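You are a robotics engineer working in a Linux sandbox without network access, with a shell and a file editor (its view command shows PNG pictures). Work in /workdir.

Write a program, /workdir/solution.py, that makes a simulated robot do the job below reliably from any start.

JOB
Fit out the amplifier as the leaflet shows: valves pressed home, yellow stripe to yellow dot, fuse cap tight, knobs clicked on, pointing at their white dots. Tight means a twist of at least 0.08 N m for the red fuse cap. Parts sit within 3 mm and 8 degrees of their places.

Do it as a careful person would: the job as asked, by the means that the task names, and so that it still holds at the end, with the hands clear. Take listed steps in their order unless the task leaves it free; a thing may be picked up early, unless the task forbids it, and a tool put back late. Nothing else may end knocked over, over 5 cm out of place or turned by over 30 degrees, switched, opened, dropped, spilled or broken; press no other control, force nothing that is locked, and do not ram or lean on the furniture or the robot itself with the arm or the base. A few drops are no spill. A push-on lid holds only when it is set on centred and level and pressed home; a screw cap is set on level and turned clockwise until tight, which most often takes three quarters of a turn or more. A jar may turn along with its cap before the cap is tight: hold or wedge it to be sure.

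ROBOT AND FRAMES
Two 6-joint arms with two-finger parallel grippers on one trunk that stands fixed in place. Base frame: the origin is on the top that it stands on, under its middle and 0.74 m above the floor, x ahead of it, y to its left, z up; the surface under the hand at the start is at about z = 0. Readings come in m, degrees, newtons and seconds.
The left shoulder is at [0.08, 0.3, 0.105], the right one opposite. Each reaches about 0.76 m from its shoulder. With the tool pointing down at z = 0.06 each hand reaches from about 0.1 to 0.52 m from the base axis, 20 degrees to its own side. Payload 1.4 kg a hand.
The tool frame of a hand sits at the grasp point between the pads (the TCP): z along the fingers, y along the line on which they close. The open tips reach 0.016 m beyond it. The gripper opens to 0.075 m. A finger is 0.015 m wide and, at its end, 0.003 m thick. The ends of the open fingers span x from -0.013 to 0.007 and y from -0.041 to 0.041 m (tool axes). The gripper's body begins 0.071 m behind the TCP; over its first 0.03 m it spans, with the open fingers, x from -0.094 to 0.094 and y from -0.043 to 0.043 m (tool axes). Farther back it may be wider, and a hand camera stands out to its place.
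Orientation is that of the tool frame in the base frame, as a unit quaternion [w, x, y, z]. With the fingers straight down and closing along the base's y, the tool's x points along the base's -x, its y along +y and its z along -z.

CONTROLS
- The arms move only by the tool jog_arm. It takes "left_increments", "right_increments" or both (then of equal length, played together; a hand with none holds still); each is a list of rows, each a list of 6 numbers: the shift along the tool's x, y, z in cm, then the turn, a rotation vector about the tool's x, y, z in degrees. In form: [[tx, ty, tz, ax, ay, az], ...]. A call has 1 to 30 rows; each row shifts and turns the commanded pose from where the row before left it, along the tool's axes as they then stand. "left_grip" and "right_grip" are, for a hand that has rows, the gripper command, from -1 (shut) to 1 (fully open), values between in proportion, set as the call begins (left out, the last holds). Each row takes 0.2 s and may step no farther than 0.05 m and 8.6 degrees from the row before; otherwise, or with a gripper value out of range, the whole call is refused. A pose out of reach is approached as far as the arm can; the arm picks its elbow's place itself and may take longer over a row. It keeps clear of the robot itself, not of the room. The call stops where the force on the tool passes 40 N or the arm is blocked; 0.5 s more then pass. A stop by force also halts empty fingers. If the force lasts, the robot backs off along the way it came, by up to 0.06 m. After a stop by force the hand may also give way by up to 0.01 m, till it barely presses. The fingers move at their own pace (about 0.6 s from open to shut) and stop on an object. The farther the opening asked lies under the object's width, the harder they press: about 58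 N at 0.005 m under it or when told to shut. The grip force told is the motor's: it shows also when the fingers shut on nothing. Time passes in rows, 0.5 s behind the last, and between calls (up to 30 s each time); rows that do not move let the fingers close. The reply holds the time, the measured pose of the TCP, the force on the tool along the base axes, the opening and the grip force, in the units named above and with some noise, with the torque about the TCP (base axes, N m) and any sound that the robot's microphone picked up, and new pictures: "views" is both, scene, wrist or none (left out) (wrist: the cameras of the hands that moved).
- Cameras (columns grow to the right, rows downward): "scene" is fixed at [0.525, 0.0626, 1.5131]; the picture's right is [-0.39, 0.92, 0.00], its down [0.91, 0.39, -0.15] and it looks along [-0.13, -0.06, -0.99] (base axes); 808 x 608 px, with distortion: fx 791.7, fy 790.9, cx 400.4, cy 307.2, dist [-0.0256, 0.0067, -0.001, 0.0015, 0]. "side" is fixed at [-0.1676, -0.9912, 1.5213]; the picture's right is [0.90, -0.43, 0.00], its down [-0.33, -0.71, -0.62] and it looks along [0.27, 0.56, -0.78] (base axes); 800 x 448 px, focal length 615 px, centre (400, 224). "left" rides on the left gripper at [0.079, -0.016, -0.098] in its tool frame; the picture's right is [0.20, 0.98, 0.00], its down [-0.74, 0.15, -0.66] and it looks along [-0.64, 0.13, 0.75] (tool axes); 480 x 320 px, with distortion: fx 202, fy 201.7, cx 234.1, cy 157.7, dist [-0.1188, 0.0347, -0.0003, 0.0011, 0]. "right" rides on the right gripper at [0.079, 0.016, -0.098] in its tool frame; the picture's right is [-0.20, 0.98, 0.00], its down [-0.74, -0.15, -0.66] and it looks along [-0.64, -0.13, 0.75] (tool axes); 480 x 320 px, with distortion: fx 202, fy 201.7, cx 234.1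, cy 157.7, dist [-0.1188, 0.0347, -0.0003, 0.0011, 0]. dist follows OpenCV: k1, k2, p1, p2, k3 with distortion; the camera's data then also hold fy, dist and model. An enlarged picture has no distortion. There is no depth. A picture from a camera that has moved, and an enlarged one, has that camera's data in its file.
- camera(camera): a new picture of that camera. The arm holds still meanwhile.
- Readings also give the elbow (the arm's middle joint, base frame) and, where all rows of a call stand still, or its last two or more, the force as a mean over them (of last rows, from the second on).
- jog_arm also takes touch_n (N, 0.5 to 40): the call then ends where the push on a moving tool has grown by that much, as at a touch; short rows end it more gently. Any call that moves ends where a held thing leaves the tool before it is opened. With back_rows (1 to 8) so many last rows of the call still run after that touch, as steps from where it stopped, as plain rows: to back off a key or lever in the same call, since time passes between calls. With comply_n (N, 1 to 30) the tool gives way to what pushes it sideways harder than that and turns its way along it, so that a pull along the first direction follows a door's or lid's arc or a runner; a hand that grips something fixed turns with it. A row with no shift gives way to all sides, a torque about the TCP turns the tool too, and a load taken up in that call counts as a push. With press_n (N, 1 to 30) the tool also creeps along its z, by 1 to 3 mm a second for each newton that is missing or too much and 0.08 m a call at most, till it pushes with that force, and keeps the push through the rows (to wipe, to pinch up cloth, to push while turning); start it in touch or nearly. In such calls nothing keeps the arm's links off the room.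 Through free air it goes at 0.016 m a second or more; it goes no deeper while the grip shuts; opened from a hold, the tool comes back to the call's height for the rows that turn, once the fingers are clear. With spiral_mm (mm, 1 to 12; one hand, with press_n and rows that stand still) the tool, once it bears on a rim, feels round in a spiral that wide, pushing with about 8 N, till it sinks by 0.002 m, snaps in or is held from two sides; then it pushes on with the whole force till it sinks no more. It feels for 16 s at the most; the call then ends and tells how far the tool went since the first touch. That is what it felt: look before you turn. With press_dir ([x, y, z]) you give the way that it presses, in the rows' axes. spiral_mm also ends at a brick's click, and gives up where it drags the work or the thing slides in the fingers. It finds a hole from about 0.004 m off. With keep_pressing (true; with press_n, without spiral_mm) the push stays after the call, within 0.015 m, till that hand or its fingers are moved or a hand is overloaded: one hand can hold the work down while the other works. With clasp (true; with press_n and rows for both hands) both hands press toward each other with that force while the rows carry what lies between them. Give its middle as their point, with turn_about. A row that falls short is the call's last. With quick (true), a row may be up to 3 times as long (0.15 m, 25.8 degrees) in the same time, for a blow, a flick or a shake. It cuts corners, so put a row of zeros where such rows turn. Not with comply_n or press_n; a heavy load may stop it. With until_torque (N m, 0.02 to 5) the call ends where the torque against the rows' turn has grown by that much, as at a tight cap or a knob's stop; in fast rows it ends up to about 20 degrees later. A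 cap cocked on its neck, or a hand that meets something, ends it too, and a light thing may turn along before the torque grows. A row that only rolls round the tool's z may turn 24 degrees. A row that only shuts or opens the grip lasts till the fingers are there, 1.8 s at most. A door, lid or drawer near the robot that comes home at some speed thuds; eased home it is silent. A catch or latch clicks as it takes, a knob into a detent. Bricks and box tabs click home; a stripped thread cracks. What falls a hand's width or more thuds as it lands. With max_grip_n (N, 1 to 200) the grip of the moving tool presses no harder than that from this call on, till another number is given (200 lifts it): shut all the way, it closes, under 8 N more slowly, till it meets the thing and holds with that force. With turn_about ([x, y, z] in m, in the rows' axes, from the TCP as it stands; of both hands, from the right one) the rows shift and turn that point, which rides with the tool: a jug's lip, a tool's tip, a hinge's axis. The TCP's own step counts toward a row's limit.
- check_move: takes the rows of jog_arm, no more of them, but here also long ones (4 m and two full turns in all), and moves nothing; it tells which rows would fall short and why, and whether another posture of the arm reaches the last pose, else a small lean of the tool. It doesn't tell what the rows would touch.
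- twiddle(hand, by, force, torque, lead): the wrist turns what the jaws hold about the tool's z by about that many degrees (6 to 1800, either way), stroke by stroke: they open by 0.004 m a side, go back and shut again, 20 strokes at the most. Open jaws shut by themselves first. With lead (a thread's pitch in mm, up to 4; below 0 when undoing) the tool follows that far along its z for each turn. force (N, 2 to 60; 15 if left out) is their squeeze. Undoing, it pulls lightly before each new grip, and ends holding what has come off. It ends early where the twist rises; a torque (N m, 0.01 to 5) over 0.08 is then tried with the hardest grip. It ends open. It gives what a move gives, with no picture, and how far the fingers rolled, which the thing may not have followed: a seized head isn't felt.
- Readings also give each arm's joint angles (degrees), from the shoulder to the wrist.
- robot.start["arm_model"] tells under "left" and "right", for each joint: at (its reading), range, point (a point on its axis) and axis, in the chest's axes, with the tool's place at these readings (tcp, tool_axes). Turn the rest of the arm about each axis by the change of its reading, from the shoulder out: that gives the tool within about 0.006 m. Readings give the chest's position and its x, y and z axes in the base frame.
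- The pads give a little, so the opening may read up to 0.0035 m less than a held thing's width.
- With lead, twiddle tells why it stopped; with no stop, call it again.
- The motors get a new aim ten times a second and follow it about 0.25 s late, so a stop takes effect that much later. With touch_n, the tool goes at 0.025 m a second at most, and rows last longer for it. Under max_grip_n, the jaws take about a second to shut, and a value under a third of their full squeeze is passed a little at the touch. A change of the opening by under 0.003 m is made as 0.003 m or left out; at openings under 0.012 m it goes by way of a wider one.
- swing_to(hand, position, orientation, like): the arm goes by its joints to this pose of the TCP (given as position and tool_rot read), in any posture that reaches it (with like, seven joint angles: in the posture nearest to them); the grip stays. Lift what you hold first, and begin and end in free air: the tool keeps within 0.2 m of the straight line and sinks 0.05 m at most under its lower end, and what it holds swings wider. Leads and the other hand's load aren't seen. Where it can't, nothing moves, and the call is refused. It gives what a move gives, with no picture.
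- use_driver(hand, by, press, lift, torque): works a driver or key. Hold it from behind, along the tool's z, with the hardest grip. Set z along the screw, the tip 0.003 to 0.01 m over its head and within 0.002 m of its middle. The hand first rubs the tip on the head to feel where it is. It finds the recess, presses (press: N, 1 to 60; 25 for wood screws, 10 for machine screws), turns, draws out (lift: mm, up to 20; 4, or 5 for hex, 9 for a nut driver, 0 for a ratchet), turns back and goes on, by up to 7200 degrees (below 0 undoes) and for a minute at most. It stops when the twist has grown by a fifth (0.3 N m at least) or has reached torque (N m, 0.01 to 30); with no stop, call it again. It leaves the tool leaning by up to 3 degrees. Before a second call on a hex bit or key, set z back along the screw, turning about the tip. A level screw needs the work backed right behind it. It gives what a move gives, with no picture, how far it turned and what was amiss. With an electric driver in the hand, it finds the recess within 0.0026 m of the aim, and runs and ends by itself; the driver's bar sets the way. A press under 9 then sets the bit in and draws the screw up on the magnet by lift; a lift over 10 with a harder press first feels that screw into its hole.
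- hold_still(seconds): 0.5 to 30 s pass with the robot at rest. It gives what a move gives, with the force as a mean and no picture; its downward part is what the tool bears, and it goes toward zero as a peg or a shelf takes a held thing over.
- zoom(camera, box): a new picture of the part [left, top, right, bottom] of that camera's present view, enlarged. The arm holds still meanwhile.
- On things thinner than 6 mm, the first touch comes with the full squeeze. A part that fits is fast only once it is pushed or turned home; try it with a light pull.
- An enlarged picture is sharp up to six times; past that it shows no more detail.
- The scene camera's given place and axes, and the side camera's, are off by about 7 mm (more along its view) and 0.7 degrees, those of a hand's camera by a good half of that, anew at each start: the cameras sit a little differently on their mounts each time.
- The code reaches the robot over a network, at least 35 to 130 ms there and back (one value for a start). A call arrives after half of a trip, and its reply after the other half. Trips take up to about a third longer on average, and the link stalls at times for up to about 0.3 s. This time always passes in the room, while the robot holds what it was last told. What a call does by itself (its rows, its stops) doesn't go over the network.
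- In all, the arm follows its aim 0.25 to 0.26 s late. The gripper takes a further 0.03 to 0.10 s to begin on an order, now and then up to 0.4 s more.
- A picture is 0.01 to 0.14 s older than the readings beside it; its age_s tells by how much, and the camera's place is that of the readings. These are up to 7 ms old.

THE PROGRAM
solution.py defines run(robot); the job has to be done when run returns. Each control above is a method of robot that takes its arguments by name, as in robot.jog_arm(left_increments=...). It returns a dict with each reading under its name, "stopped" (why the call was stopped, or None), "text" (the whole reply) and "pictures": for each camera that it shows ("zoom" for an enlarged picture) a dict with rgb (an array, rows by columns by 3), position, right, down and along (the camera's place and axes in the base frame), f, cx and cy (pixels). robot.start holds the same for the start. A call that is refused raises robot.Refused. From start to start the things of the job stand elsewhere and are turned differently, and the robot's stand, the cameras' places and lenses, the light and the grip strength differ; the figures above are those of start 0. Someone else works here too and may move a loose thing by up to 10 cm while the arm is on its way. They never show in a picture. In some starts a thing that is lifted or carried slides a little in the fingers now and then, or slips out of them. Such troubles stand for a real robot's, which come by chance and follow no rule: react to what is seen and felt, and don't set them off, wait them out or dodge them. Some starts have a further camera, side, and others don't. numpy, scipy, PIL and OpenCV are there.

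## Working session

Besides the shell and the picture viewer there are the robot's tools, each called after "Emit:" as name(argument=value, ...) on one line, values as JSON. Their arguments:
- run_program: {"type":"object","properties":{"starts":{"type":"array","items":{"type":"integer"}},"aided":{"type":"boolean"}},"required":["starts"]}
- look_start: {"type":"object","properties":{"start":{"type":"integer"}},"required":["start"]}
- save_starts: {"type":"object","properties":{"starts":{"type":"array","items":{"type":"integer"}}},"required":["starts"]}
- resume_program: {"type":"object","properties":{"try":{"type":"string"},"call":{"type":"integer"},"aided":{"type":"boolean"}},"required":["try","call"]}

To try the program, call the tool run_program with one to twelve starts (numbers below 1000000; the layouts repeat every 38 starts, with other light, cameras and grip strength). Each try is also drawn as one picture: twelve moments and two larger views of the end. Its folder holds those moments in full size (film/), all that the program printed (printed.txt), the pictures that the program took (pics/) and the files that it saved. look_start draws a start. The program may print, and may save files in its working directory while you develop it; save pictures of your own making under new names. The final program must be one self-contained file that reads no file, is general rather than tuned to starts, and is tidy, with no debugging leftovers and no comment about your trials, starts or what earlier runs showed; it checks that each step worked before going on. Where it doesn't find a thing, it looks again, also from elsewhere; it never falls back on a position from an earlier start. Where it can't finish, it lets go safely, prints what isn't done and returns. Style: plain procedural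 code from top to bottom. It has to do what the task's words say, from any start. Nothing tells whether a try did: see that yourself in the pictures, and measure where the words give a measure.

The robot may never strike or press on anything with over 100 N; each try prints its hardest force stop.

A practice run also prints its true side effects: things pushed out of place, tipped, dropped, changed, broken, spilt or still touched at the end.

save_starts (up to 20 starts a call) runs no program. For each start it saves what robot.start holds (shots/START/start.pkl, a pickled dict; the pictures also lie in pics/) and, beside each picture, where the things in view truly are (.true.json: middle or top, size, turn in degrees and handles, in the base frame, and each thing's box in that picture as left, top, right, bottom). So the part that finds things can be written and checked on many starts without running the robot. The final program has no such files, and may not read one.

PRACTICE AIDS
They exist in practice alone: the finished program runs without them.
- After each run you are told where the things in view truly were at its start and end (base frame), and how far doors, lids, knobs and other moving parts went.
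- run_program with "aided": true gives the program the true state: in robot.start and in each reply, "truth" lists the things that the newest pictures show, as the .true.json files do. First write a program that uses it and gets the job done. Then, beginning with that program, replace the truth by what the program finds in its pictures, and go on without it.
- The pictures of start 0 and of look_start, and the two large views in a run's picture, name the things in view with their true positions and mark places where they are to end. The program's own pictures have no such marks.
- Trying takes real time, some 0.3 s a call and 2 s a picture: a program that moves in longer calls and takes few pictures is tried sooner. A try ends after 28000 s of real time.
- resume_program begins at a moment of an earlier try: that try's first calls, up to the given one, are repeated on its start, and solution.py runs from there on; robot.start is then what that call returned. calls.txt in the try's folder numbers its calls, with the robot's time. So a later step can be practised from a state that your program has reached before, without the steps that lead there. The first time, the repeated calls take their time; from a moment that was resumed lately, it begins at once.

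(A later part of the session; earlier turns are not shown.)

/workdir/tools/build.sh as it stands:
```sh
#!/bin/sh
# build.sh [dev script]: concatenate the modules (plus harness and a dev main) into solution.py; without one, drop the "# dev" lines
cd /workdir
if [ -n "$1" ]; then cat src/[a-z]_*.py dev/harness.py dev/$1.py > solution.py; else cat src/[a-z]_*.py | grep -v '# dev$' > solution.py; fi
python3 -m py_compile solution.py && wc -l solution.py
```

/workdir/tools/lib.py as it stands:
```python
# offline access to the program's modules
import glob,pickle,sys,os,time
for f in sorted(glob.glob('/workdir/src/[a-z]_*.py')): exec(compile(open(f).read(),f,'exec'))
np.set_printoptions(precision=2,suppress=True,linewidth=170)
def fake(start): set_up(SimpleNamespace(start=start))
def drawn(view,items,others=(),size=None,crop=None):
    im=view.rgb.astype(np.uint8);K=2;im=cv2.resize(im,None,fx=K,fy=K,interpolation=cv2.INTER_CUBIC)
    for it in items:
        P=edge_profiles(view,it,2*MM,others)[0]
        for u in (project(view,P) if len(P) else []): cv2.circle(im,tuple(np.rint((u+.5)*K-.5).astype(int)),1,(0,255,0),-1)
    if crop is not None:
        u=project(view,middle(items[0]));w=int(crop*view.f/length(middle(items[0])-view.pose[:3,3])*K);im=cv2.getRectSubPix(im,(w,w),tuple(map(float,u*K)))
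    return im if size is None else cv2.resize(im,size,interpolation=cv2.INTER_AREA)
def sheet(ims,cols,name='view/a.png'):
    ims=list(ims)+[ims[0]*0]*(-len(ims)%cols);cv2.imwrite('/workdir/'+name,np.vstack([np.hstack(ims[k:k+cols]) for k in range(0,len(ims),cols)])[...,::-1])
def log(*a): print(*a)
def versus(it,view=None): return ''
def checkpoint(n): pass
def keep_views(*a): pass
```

```bash
cd /workdir; cat src/z_run.py src/y_setup.py; cat dev/harness.py; cat dev/full.py; cat dev/drop.py; cat tools/fallen.py
```

```text
def draw_back(hand):
    """Get a hand clear after a setback, and see whether it still holds its part."""
    arm = S.arm[hand]
    if arm.held:
        send(hand, [arm.aim] * 4)
        if not holds(hand, arm.route.width - 3 * MM):
            log('LOST', arm.held.kind)  # dev
            forget(arm.held)
            arm.held = None
    if arm.refuge is not None and length((tool(hand) - arm.refuge)[:3, 3]) > 6 * MM:
        refuge, arm.refuge = arm.refuge, None
        glide(hand, refuge)


def loose(kind):
    return [item for item in S.things if item.kind == kind and not item.home]


def fetch(kind, seat):
    """Take up one of the loose parts of a kind, or first drag it clear if it is wedged."""
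    inspect_new()
    if not loose(kind):
        survey([kind])
    options = [(taking_costs(item, item.pose).min(), item) for item in loose(kind)]
    # A leaning valve may topple, and a standing one is in the way of the others.
    options.sort(key=lambda option: option[0] / 2 + np.interp(lean(option[1].pose) / DEG, (5, 12, 45, 80), (0, -2, -2, 2)))
    for cost, item in options:
        route = cost > (4.5 if item.drags < 2 else 99) and lean(item.pose) > 1.2 and plan_drag(item)
        if route and route.cost < 2 * cost:
            log('=== drag', kind, route.hand, 'cost %.1f' % route.cost, 'at', middle(item) * 100, route.move * 1000, (item.pose @ route.grip)[:3, 2], route.opening * 1000)  # dev
            return drag(route)
        route = plan(item, seat)
        if route:
            log('=== leg', kind, route.hand, 'cost %.1f' % route.cost, 'at', middle(item) * 100, 'lean', round(lean(item.pose) / DEG), item.mark, 'tilt', round(180 - lean(route.grip) / DEG), 'h', round(carry(route.grip, 7 * MM * UP)[2] * 1000), 'open', round(route.opening * 1000), 't', round(S.reply['t']))  # dev
            return pick_up(route)
    raise Setback(f"no {NAMES[kind]} can be reached")


def fitted(kind, seat):
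    return next((item for item in S.things
                 if item.home and item.kind == kind and length((item.pose - seat)[:2, 3]) < 5 * MM), None)


def fit_part(kind, seat):
    """Bring one part of a kind to a seat, with new grips where needed and a new look round after each setback."""
    trouble, setbacks = None, 0
    for _ in range(24):
        try:
            if trouble:
                for hand in SIDE:
                    draw_back(hand)
                survey([kind])
                trouble = None
            checkpoint('leg')  # dev
            holding = [arm.route for arm in S.arm.values() if arm.held]
            if holding:
                put_down(holding[0])
            elif not fitted(kind, seat):
                fetch(kind, seat)
            elif kind == "cap" and not S.tight:
                screw_on(fitted(kind, seat))
            else:
                return
        except Setback as error:
            log('SETBACK', str(error)[:150])  # dev
            trouble, setbacks = error, setbacks + 1
            if setbacks > PATIENCE:
                raise
    raise Setback(f"no grip takes the {NAMES[kind]} to its seat")


def prepare():
    for hand in SIDE:
        rise(hand)
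    find_chassis()
    for hand in SIDE:
        calibrate(hand)
        park(hand)
    checkpoint('cal')  # dev
    survey()


def withdraw(hand):
    """Put down what a hand still holds, and park it."""
    arm = S.arm[hand]
    for _ in range(4):
        try:
            draw_back(hand)
            if arm.held:
                arm.route.tries = max(arm.route.tries, 2)
                put_down(arm.route)
            return park(hand)
        except Setback as trouble:
            print(trouble)


def run(robot):
    set_up(robot)
    steps = seats()
    try:
        prepare()
        while steps:
            kind, seat = steps[0]
            fit_part(kind, S.chassis.pose @ seat)
            steps.pop(0)
    except Setback as trouble:
        print(f"Stopped: {trouble}. Not fitted: {', '.join(NAMES[kind] for kind, _ in steps)}.")
    for hand in SIDE:
        withdraw(hand)


# ---------------------------------------------------------------- the job

PATIENCE = 7  # setbacks with one part before giving up


def set_up(robot):
    S.robot, S.things, S.shunned, S.ghosts, S.random = robot, [], [], [], np.random.default_rng(0)
    S.lens, S.clicked, S.tight = robot.start["pictures"], False, False
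    S.scene_pose = stated_pose(S.lens["scene"])
    S.arm = {hand: SimpleNamespace(errors=USUAL_ERRORS.copy(), sightings=[], held=None, asked=0.075, refuge=None,
                                   mount=inverse(read_pose(robot.start, hand))
                                   @ stated_pose(robot.start["pictures"][hand])) for hand in SIDE}
    take_in(robot.start)
    for arm in S.arm.values():
        arm.aim = arm.joints


def rise(hand):
    """Lift the hand from among the parts at the start and swing it out of the way."""
    aim = S.arm[hand].aim
    pose, swing = link_frames(hand, aim)[6], turn(2, aim[0])
    aims = []
    for share in np.linspace(0.2, 1, 5):
        raised = swing @ turn(1, -35 * DEG * share) @ inverse(swing) @ pose
        raised[:3, 3] = pose[:3, 3] + 0.13 * share * UP
        aims.append(nominal_joints(hand, raised)[0])
    send(hand, aims + [np.r_[aim[0], parked(hand)[1:]], parked(hand), parked(hand)])


def find_chassis():
    """Fix the frame: find the chassis and the leaflet, and locate the scene camera against the chassis."""
    for swing in (125, 90, 60):
        view = look("scene")
        rough, _ = socket_pattern(view, shift([0.4, 0, 0]), 0.4, np.arange(0, 360, 2) * DEG)
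        close = look("scene", corners(thing("chassis", rough)))
        pose = chassis_from(close, rough, 0.03)
        located = pose is not None and locate_camera(close, pose, (0.01, 0.7 * DEG))
        if located:
            S.chassis, S.scene_pose, view.pose = thing("chassis", pose), located[0], located[0]
            S.things, S.last_seen = [S.chassis, thing("leaflet", find_leaflet(view))], pose[:3, 3]
            return
        for hand in SIDE:
            park(hand, swing - 30)
    raise Setback("the amplifier is not to be seen")


# ======== development harness (not in the final program)
import pickle, time, traceback, os, glob, re
np.set_printoptions(precision=1, suppress=True, linewidth=200)
LOG = open('log.txt', 'w')
PEAK = [200]
def log(*a):
    rss = __import__('resource').getrusage(0).ru_maxrss >> 10
    if rss > PEAK[0] + 40: PEAK[0] = rss; print('[%d] RSS %d before %s' % (getattr(S, 'calls', 0), rss, a[0]), file=LOG)
    print(re.sub(r'np\.float\d+|np\.', '', ' '.join(['[%d]' % getattr(S, 'calls', 0)] + [('%.2f' % x if isinstance(x, (float, np.floating)) else str(x)) for x in a])), file=LOG, flush=True)
WALL = {}; LIMIT = 3000
class Counted:
    def __init__(self, robot):
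        self.robot, self.start, self.Refused = robot, robot.start, robot.Refused
    def __getattr__(self, name):
        def call(**k):
            S.calls += 1
            if S.reply['t'] > LIMIT if hasattr(S, 'reply') else 0: raise RuntimeError('time limit')
            t0 = time.time(); r = getattr(self.robot, name)(**k)
            w = WALL.setdefault(name, [0, 0]); w[0] += 1; w[1] += time.time() - t0
            if r.get('truth'):
                S.truth = r['truth']
                for t in S.truth:
                    if 'chassis' in t['name']: S.true_chassis = t
            if r.get('stopped') or r.get('heard') not in (None, 'snap'): log('  !!', name, r.get('stopped'), r.get('heard'))
            return r
        return call
def checkpoint(name):
    pickle.dump({k: v for k, v in vars(S).items() if k != 'robot'}, open(f'ck_{S.calls}.pkl', 'wb'))
def restore(robot, path):
    vars(S).update(pickle.load(open('/workdir/' + path, 'rb')))
    S.robot = Counted(robot)
TRUE_NAME = {'tall':'tall v','fat':'fat v','short':'short v','can':'screen','knob':'knob','cap':'fuse cap','large block':'large','small block':'small','fuse':'cartr'}
def snap(it, view):
    w = SimpleNamespace(**vars(view)); w.rgb = view.rgb.astype(np.uint8); w.colours = {}
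    os.makedirs('v', exist_ok=True)
    pickle.dump((w, it.kind, it.pose, [(o.kind, o.pose) for o in solid_things(it) if length(o.pose[:3, 3] - it.pose[:3, 3]) > .008 or o.kind != it.kind], getattr(S, 'truth', None)), open('v/%d.pkl' % S.calls, 'wb'))
def versus(it, view=None):
    if view: snap(it, view)
    if not getattr(S, 'truth', None) or not hasattr(S, 'true_chassis'): return ''
    c = S.true_chassis; F = S.chassis.pose @ inverse(shift([*c['centre'][:2], 0]) @ turn(2, c['yaw'] * DEG))
    mine = carry(it.pose, [0, 0, (HEIGHT[it.kind] - .013 * (it.kind in VALVES)) / 2])
    T = [t for t in S.truth if TRUE_NAME[it.kind] in t['name']]
    if not T: return '| no truth'
    t = min(T, key=lambda t: length(carry(F, np.array(t['centre'])) - mine))
    s = '| err %s lean %.0f/%.0f' % ((mine - carry(F, np.array(t['centre']))) * 1000, lean(it.pose) / DEG, t['tilt'])
    if it.kind in MARKED and lean(it.pose) < .2: s += ' spin %.0f' % (wrap(heading(it.pose) - heading(F) - (t['yaw'] + (90 if it.kind == 'knob' else -90)) * DEG) / DEG)
    return s
def keep(name, o):
    pickle.dump(o, open(name + '.pkl', 'wb'))
PATIENCE = 4
def work(kinds=PARTS):
    try:
        for kind, seat in seats():
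            if kind in kinds:
                fit_part(kind, S.chassis.pose @ seat)
    except Setback as e: print('GAVE UP', e); log('GAVE UP', e)
    for hand in SIDE: withdraw(hand)
def begin(robot):
    S.calls = 0; set_up(Counted(robot)); S.truth = robot.start.get('truth')
    for t in S.truth or []:
        if 'chassis' in t['name']: S.true_chassis = t
def guarded(f):
    t0 = time.process_time()
    try: f()
    except Exception:
        log(traceback.format_exc()); print(traceback.format_exc()[-300:])
    checkpoint('end'); log('END t', S.reply['t'], 'cpu', time.process_time() - t0, 'rss', __import__('resource').getrusage(0).ru_maxrss >> 10, {k: (n, round(w)) for k, (n, w) in WALL.items()})
def keep_views(name, views, item=None):
    if views:
        keep('%s_%d' % (name, S.calls), ([SimpleNamespace(**(vars(v) | {'colours': {}})) for v in views], item, S.things, getattr(S, 'truth', None), getattr(S, 'true_chassis', None)))
def run(robot):
    begin(robot)
    guarded(lambda: (prepare(), work()))
def experiment():
    prepare()
    rng = np.random.default_rng(int(S.reply['t'] * 10)); done = []
    S.before = look('scene')
    for kind, seat in seats()[7:]:
        seat = S.chassis.pose @ seat
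        for item in loose(kind):
            route = plan(item, seat)
            if route: break
        else: continue
        hand = route.hand; arm = S.arm[hand]
        try:
            pick_up(route)
            pose, seated = choose_place(route)
            goal = nearest_joints(hand, lifted(pose, (LEDGES[kind][0] + 7 if seated else 20) * MM) @ inverse(arm.hold))
            path = plan_path(hand, arm.aim, goal, .03, .2) or plan_path(hand, arm.aim, goal, .02, .05)
            if not path: continue
            rows = np.vstack([subdivided(a, b, DEG) for a, b in zip([arm.aim] + path, path)])
            n = int(len(rows) * rng.uniform(.05, .8)); send(hand, list(rows[:n:3]) + [rows[n]] * 2)
            at = held_pose(hand)[:3, 3]
            try: set_jaws(hand, .07)
            except Setback: pass
            arm.held = None; forget(item); done.append((kind, at)); log('dropped', kind, at * 1000)
            send(hand, [arm.aim] * 8); park(hand)
        except Setback as e:
            log('SETBACK', e); draw_back(hand); park(hand)
    for hand in SIDE: park(hand)
    V = [look('scene')]; T = list(S.truth)
    for x, y in lattice((.1, .3, .5), (-.4, -.2, 0, .2)):
        V.append(look('scene', around(np.array([x, y, 0]), .17))); V[-1].spot = np.array([x, y, 0])
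        T += [t for t in S.truth if not any(t['name'] == u['name'] and length(np.subtract(t['centre'], u['centre'])) < .005 for u in T)]
    checkpoint('dropped'); W = []; n = S.calls
    c = S.true_chassis; F = S.chassis.pose @ inverse(shift([*c['centre'][:2], 0]) @ turn(2, c['yaw'] * DEG))
    for t in T:
        if any(TRUE_NAME[k] in t['name'] for k in ('can', 'knob', 'cap', 'fuse')):
            p = carry(F, np.array(t['centre'])); log('lies', t['name'], p * 1000, t['tilt'])
            hand, choices = lookouts(p, (.2, .32), 45 * DEG) if t['tilt'] > 10 else (None, None)
            for k in range(2 if hand else 0):
                travel(hand, choices[length(choices - S.arm[hand].aim).argmin() if k == 0 else rng.integers(len(choices))])
                W.append((t, look(hand, around(p, .06))))
    keep('dropped', (V, W, T, F, done, n, S.before))
    for hand in SIDE: park(hand)
def run(robot):
    begin(robot); guarded(experiment)
exec(open('/workdir/tools/lib.py').read())
NAME={'can':'screen','knob':'knob','cap':'fuse cap','fuse':'cartr'}
def fallen(i):
    d=f'/workdir/runs/044_start{i}/';V,W,T,F,done,n,before=pickle.load(open(d+'dropped.pkl','rb'));vars(S).update(pickle.load(open(d+f'ck_{n}.pkl','rb')))
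    P=[SimpleNamespace(kind=k,centre=carry(F,np.array(t['centre'])),tilt=t['tilt'],views=[v for u,v in W if u is t or u==t]) for t in T for k in NAME if NAME[k] in t['name']]
    return V,P,n
RUNS=(71,72,74,75,38,39,40,41)
def crop(v,p,size=.11,px=150):
    u=project(v,p);w=int(size*v.f/length(p-v.pose[:3,3]));return cv2.resize(cv2.getRectSubPix(v.rgb,(w,w),tuple(map(float,u))),(px,px),interpolation=cv2.INTER_AREA)
```

```bash
cd /workdir; export OMP_NUM_THREADS=1 OPENBLAS_NUM_THREADS=1; tools/build.sh full; cat tools/dry.py | head -70; timeout 500 python3 tools/dry.py 38 2>&1 | tail -15
```

```text
2479 solution.py
# dry run of work() on the kinematic mock with vision stubbed:  dry.py start
import sys
exec(open('/workdir/tools/lib.py').read());exec(open('/workdir/tools/mock.py').read());exec(open('/workdir/tools/surv.py').read())
i=int(sys.argv[1]);d=glob.glob(f'/workdir/runs/024_start{i}/ck_cal.pkl')[0];vars(S).update(pickle.load(open(d,'rb')))
S.things=pickle.load(open(f'/workdir/data/things{i}.pkl','rb'));S.chassis=S.things[0];S.clicked=False;S.shunned=[];S.ghosts=[];S.calls=0;S.truth=None
S.tight=False;S.last_seen=np.zeros(3)
for it in S.things:it.home=it.checked=False;it.drags=0;it.mark="unseen";it.true=np.random.uniform(0,7)
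os.makedirs('/tmp/dry',exist_ok=True);os.chdir('/tmp/dry');exec(open('/workdir/dev/harness.py').read());checkpoint=lambda n:0
for a in S.arm.values():a.aim=a.joints;a.refuge=None
m=Mock(S.reply);S.robot=Counted(m);t0=time.time()
fit_outline=lambda it,*a:(it.pose,.9+.01*(it.kind==getattr(it,'stands_for',it).kind));colour_match=lambda *a:1.
def measure_spin(it,v):
    sq=1 if it.kind=='knob' else (it.pose@turn(2,it.true))[:3,0]@unit(v.pose[:3,3]-carry(it.pose@turn(2,it.true),[.016,0,.011]));it.profile=round(sq,2)
    if sq>.28 or (sq>.05 and it.mark=='unseen'):it.pose=it.pose@turn(2,it.true);it.true=0;it.mark='exact' if sq>.28 else 'rough'
    return sq>.05
inspect0=inspect
def inspect(it):
    b=it.pose@turn(2,it.true);inspect0(it);it.true=heading(inverse(it.pose)@b)
shut0=shut
def shut(hand,kind,width):
    try:shut0(hand,kind,width)
    except Setback:S.shunned=[]
    m.w[hand]=S.arm[hand].opening=width
tap0=tap
def tap(hand,pose,depth,force,first=()):
    tap0(hand,pose,depth,force,first)
    if sys._getframe(1).f_code.co_name=='feel_height':send(hand,[aim_for(hand,lifted(pose,-.001))])
twist0=twist;tw=[0]
def twist(hand,poses):
    tw[0]+=10*len(poses);return twist0(hand,poses)+[0,.3*(tw[0]>1080)]
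guarded(work);print('robot time',round(m.t),'calls',m.n,'cpu',round(time.time()-t0))
robot time 1263 calls 691 cpu 104
```

```bash
cd /workdir; cat src/c_motion.py; cat tools/brief.sh; cat tools/lib.py
```

```text
# ---------------------------------------------------------------- moving

HEADROOM = 0.13  # all loose things are lower than this
LEEWAY = np.array([0.8, 1.2, 1.2, 2.5, 2.5, 2.5]) * DEG  # how far an aim may lead a joint in free air


def read_pose(reply, hand):
    pose = shift(reply[hand + "_position"])
    pose[:3, :3] = Rotation.from_quat(reply[hand + "_tool_rot"], scalar_first=True).as_matrix()
    return pose


def take_in(reply):
    for hand, arm in S.arm.items():
        arm.joints = nominal_joints(hand, read_pose(reply, hand))[0]
        arm.opening = reply[hand + "_grip_width"]
    S.reply, S.clicked = reply, S.clicked or "snap" in str(reply.get("heard"))


def tool(hand):
    return tool_at(hand, S.arm[hand].joints)


def subdivided(start, end, step):
    """Joint rows from just after `start` to `end`, none farther apart than `step`."""
    return np.linspace(start, end, int(np.abs(end - start).max() / step) + 2)[1:]


def row_poses(hand, start, end, pace):
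    """Nominal tool poses, one per row, along a straight line in joint space."""
    poses = link_frames(hand, np.vstack([start, subdivided(start, end, 0.25 * DEG)]))[6]
    steps = to_vector(inverse(poses[:-1]) @ poses[1:])
    effort = np.maximum(length(steps[:, :3]) / 0.04, length(steps[:, 3:]) / (7.5 * DEG))
    effort = np.r_[0, np.cumsum(np.maximum(effort, np.abs(end - start).max() / len(steps) / (9 * DEG)))] / pace
    shares = np.interp(np.linspace(0, effort[-1], int(effort[-1]) + 2)[1:], effort, np.linspace(0, 1, len(effort)))
    return list(link_frames(hand, start + shares[:, None] * (end - start))[6])


def send(hand, aims, pace=1.0, **options):
    """Lead the commanded joints through these aims; a repeated aim makes a pause."""
    arm = S.arm[hand]
    poses = [link_frames(hand, arm.aim)[6]]
    for start, end in zip([arm.aim] + list(aims), aims):
        poses += row_poses(hand, start, end, pace)
    poses = np.array(poses)
    rows = (to_vector(inverse(poses[:-1]) @ poses[1:]) * np.repeat([100, 1 / DEG], 3)).tolist()
    arm.aim = np.array(aims[-1])
    for first in range(0, len(rows), 30):
        take_in(S.robot.jog_arm(**{hand + "_increments": rows[first:first + 30]}, **options))
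        reason = S.reply["stopped"] or next((told for key, told in S.reply.items() if "out of reach" in key), None)
        if reason:
            command(hand, arm.joints)
            raise Setback(f"the {hand} arm stopped: {reason}")


def command(hand, joints):
    """State the joints' aim outright; rows only add to it, and their small errors add up."""
    pose, S.arm[hand].aim = link_frames(hand, joints)[6], joints
    try:
        take_in(S.robot.swing_to(hand=hand, position=pose[:3, 3].tolist(), like=S.reply[hand + "_joint angles"],
                                 orientation=Rotation.from_matrix(pose[:3, :3]).as_quat(scalar_first=True).tolist()))
    except S.robot.Refused as error:
        log('SWING REFUSED', error)  # dev
        take_in(S.robot.hold_still(seconds=0.5))


def set_jaws(hand, opening, force=200):
    arm = S.arm[hand]
    arm.asked = opening
    send(hand, [arm.aim], **{hand + "_grip": float(np.clip(opening / 0.0375 - 1, -1, 1))}, max_grip_n=force)


def load_balls(hand):
    """Balls for the fingers as they stand and for what they hold."""
    arm = S.arm[hand]
    balls = finger_balls(max(arm.opening, arm.asked))
    if arm.held:
        load = part_balls(arm.held.kind)
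        balls = np.vstack([balls, np.c_[carry(arm.hold, load[:, :3]), load[:, 3]]])
    return balls


def obstacles(hand, *spared):
    spared = spared + tuple(arm.held for arm in S.arm.values())
    things = [item for item in S.things if not any(item is other for other in spared)]
    return things + arm_things(OTHER[hand], S.arm[OTHER[hand]].joints)


def lowest(hand, joints, balls):
    """Height of the lowest point of the hand and its load."""
    balls, tools = np.vstack([balls, body_balls(hand)]), tool_at(hand, joints)
    return (tools[..., 2, :3] @ balls[:, :3].T - balls[:, 3]).min(-1) + tools[..., 2, 3]


def plan_path(hand, start, end, margin, climb):
    """Joint waypoints that keep a margin to everything, by growing trees from both ends.

    Away from its ends the path climbs (metres per radian) over whatever may stand about unseen.
    """
    balls, things = load_balls(hand), obstacles(hand)
    ends = np.array([start, end])
    at_ends, low_ends = clearance(hand, ends, balls, things) - 2 * MM, lowest(hand, ends, balls) - 2 * MM
    weights = np.array([1.0, 1.0, 0.8, 0.5, 0.4, 0.3])

    def free_part(a, b):
        rows = subdivided(a * weights, b * weights, 1.2 * DEG) / weights
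        from_ends = length((rows[:, None] - ends) * weights)
        needed = np.minimum(margin, (at_ends + 0.05 * from_ends).min(1))
        height = np.minimum(HEADROOM, (low_ends + climb * from_ends).min(1))
        blocked = np.flatnonzero((clearance(hand, rows, balls, things) < needed) | (lowest(hand, rows, balls) < height))
        return rows[:max(blocked[0] - 1, 0)] if len(blocked) else rows, not len(blocked)

    def grow(tree, target):
        parent = length((np.array([node for node, _ in tree]) - target) * weights).argmin()
        rows, reached = free_part(tree[parent][0], target)
        if len(rows):
            tree.append((rows[-1], parent))
        return len(rows) > 0, reached

    def branch(tree):
        nodes, index = [], len(tree) - 1
        while index is not None:
            node, index = tree[index]
            nodes.append(node)
        return nodes

    if free_part(start, end)[1]:
        return [end]
    trees = [(start, None)], [(end, None)]
    for attempt in range(500):
        one, other = trees[attempt % 2], trees[1 - attempt % 2]
        spread = min(8 + attempt / 2, 60) * DEG
        target = one[0][0] + S.random.uniform(0, 0.6) * (other[0][0] - one[0][0]) + S.random.normal(0, spread, 6)
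        target = np.clip(target, LOW + 4 * DEG, HIGH - 4 * DEG)
        target[2] = max(target[2], -60 * DEG)
        if grow(one, target)[0] and grow(other, one[-1][0])[1]:
            break
    else:
        return None
    path = branch(trees[0])[::-1] + branch(trees[1])[1:]
    for _ in range(30):
        i, j = np.sort(S.random.uniform(0, len(path) - 1, 2))
        a, b = (path[int(k)] + k % 1 * (path[int(k) + 1] - path[int(k)]) for k in (i, j))
        if int(i) < int(j) and free_part(a, b)[1]:
            path = path[:int(i) + 1] + [a, b] + path[int(j) + 1:]
    kept = [0]
    while kept[-1] < len(path) - 1:
        kept.append(next(k for k in range(len(path) - 1, kept[-1], -1)
                         if k == kept[-1] + 1 or free_part(path[kept[-1]], path[k])[1]))
    return [path[k] for k in kept[1:]]


def travel(hand, joints):
    """Go to these joint readings round whatever is in the way."""
    arm = S.arm[hand]
    for margin, climb in ((0.03, 0.2), (0.02, 0.05), (0.01, 0.0)):
        path = plan_path(hand, arm.aim, joints, margin, climb)
        if path:
            arm.refuge = None
            send(hand, np.repeat(path, 2, axis=0))
            if np.abs(arm.aim - arm.joints).max() > 0.8 * DEG:
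                was = (arm.aim - arm.joints) / DEG  # dev
                command(hand, joints)
                log('  resync', hand, was, (arm.aim - arm.joints) / DEG)  # dev
            arm.refuge = tool(hand)  # where to draw back to after a setback
            return
    raise Setback(f"no free path for the {hand} arm")


def parked(hand, swing=125):
    return np.array([swing * SIDE[hand], -15, 10, 75, 0, 0]) * DEG


def park(hand, swing=125):
    if np.abs(S.arm[hand].aim - parked(hand, swing)).max() > DEG:
        travel(hand, parked(hand, swing))


def between(start, end, step=0.012):
    """Poses along a straight line from just after `start` to `end`."""
    change = to_vector(inverse(start) @ end)
    count = int(max(length(change[:3]) / step, length(change[3:]) / (4 * DEG))) + 2
    return start @ from_vector(np.linspace(0, 1, count)[1:, None] * change)


def nearest_joints(hand, pose):
    """Joint readings for a pose; where it is just out of reach, the fingertips keep to it and the tool leans."""
    joints, room = joints_for(hand, pose)
    if room > 0.5 * DEG:
        return joints
    low, high = np.maximum(LOW + DEG, [-9, -9, -64 * DEG, -9, -9, -9]), HIGH - DEG

    def misfit(trial):
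        change = to_vector(shift(-FINGERTIP) @ inverse(pose) @ tool_at(hand, trial) @ shift(FINGERTIP))
        return change / np.repeat([1.5 * MM, 10 * DEG], 3)

    fit = least_squares(misfit, np.clip(joints, low + 0.01, high - 0.01), bounds=(low, high))
    if length(fit.fun) > 1:
        raise Setback(f"a pose is out of the {hand} arm's reach")
    return fit.x


def glide(hand, pose, pace=0.3):
    """Move the tool along a straight line."""
    arm = S.arm[hand]
    joints = [nearest_joints(hand, step) for step in between(tool(hand), pose)]
    send(hand, joints + np.clip(arm.aim - arm.joints, -0.5 * DEG, 0.5 * DEG), pace)


def steer(hand, pose, point=(0.0, 0.0, 0.0), tolerance=0.7 * MM):
    """Correct the tool's pose till a point on it is in place, the height counting less; returns what is left."""
    arm, wanted = S.arm[hand], nearest_joints(hand, pose)
    for corrections in range(7):
        miss = length((carry(tool(hand), point) - carry(pose, point)) * [1, 1, 0.5])
        if miss < tolerance or corrections == 6:
            return miss
        send(hand, [wanted + np.clip(arm.aim - wanted + 0.8 * (wanted - arm.joints), -LEEWAY, LEEWAY)])


def bearing(hand, pose, point, force, twist=0.0):
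    """The joint aim with which the tool, held up at this pose, presses down at a point and twists about the vertical."""
    joints = joints_for(hand, pose)[0]
    frames = true_frames(hand, joints)
    upward = np.array([frame[2, axis] for frame, axis in zip(frames, JOINT_AXIS)])
    return joints + (joint_torques(frames, carry(pose, point), -force * UP) + twist * upward) / STIFFNESS
#!/bin/sh
# brief.sh <run folder> [from] [to]: one line per leg, plus anything unusual
python3 - "$@" <<'PY'
import sys,re
a=int(sys.argv[2]) if len(sys.argv)>2 else 0;b=int(sys.argv[3]) if len(sys.argv)>3 else 1e9
out=[];n=0;taps=0;last=None
for l in open(f'/workdir/runs/{sys.argv[1]}/log.txt'):
    m=re.match(r'\[(\d+)\] (.*)',l)
    if not m:
        if not l.startswith(' ') and l.strip(): out.append('\n'+l.strip()[:150])
        continue
    n=int(m[1]);t=re.sub(r' +',' ',re.sub(r'[()]','',m[2])).strip().replace('[ ','[').replace(' ]',']');w=t.split()
    if not a<=n<=b: continue
    if w[0]=='tap': taps+=1;continue
    if taps: out.append(f' T{taps}');taps=0
    if w[0]=='===' and w[1]=='drag': out.append(f'\n{n} DRAG '+' '.join(w[2:]))
    elif w[0]=='dragged': out.append(' '+t)
    elif w[0]=='key': out.append(f' k{w[1]}:{float(w[2]):.1f}' if float(w[2])>1.7 else '')
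    elif w[0]=='stop': out.append(' stop'+w[1])
    elif w[0]=='===': out.append(f'\n{n} {w[2]} {w[3][0]} c{w[5]} '+re.sub(r'.*lean (\d+) (\w)\w+ tilt (\d+) h (\S+) open \d+ t (\d+)',r'L\1\2 g\3/\4 t\5',t))
    elif w[0]=='reach': out.append(f' r{w[3][1:]}')
    elif w[0]=='hold': out.append(f' h{w[1][1:]}'+(f'/{w[2][1:]}SLID' if 'SLID' in t else ''))
    elif w[0]=='put': out.append(' >'+re.sub(r'.* (\S+)\] lean (\d+) tilt (\d+)',r'z\1 L\2 g\3',t).replace('. ',' ').replace(' L0',''))
    elif w[0]=='felt': out.append(' f'+re.search(r'(\S+)\]',t)[1])
    elif w[0]=='sink': out.append(f' s{w[2]}'*(float(w[2])>=9)+'!'*('snap' in t))
    elif w[0]=='seated': out.append(f' OK{w[1][1:]} dz'+re.search(r'\[\S+ \S+ (\S+)',t)[1]+(' sp'+re.search(r'\[.*? (\S+)\]',t)[1] if 'spin' in t else ''))
    elif w[0]=='inspect': out.append(f' i:{w[1][:2]}{w[2]}'+re.search(r'\] \d?(\.\d+)',t)[1]+re.search(r'(exact|rough|unseen)',t)[1][0])
    elif w[0]=='scan':
        s=' scan:'+w[1][0]+'-'+','.join(re.findall(r"'(\w\w)",t))
        if not out or out[-1]!=s and not(w[1]!='scene' and out[-1].startswith(' scan:') and out[-1][8:]==s[8:]): out.append(s)
    elif w[0]=='turned': out.append(f' {w[1]}' if w[2]!='0' else '')
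    elif w[0]=='block': out.append(f' b{w[1][1:]}')
    elif w[0] in('spin','relaxed','change','resync','lag','dragging','RSS'): pass
    else: out.append(f'\n   {n} {t[:130]}')
print(''.join(out))
PY
# offline access to the program's modules
import glob,pickle,sys,os,time
for f in sorted(glob.glob('/workdir/src/[a-z]_*.py')): exec(compile(open(f).read(),f,'exec'))
np.set_printoptions(precision=2,suppress=True,linewidth=170)
def fake(start): set_up(SimpleNamespace(start=start))
def drawn(view,items,others=(),size=None,crop=None):
    im=view.rgb.astype(np.uint8);K=2;im=cv2.resize(im,None,fx=K,fy=K,interpolation=cv2.INTER_CUBIC)
    for it in items:
        P=edge_profiles(view,it,2*MM,others)[0]
        for u in (project(view,P) if len(P) else []): cv2.circle(im,tuple(np.rint((u+.5)*K-.5).astype(int)),1,(0,255,0),-1)
    if crop is not None:
        u=project(view,middle(items[0]));w=int(crop*view.f/length(middle(items[0])-view.pose[:3,3])*K);im=cv2.getRectSubPix(im,(w,w),tuple(map(float,u*K)))
    return im if size is None else cv2.resize(im,size,interpolation=cv2.INTER_AREA)
def sheet(ims,cols,name='view/a.png'):
    ims=list(ims)+[ims[0]*0]*(-len(ims)%cols);cv2.imwrite('/workdir/'+name,np.vstack([np.hstack(ims[k:k+cols]) for k in range(0,len(ims),cols)])[...,::-1])
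def log(*a): print(*a)
def versus(it,view=None): return ''
def checkpoint(n): pass
def keep_views(*a): pass
```

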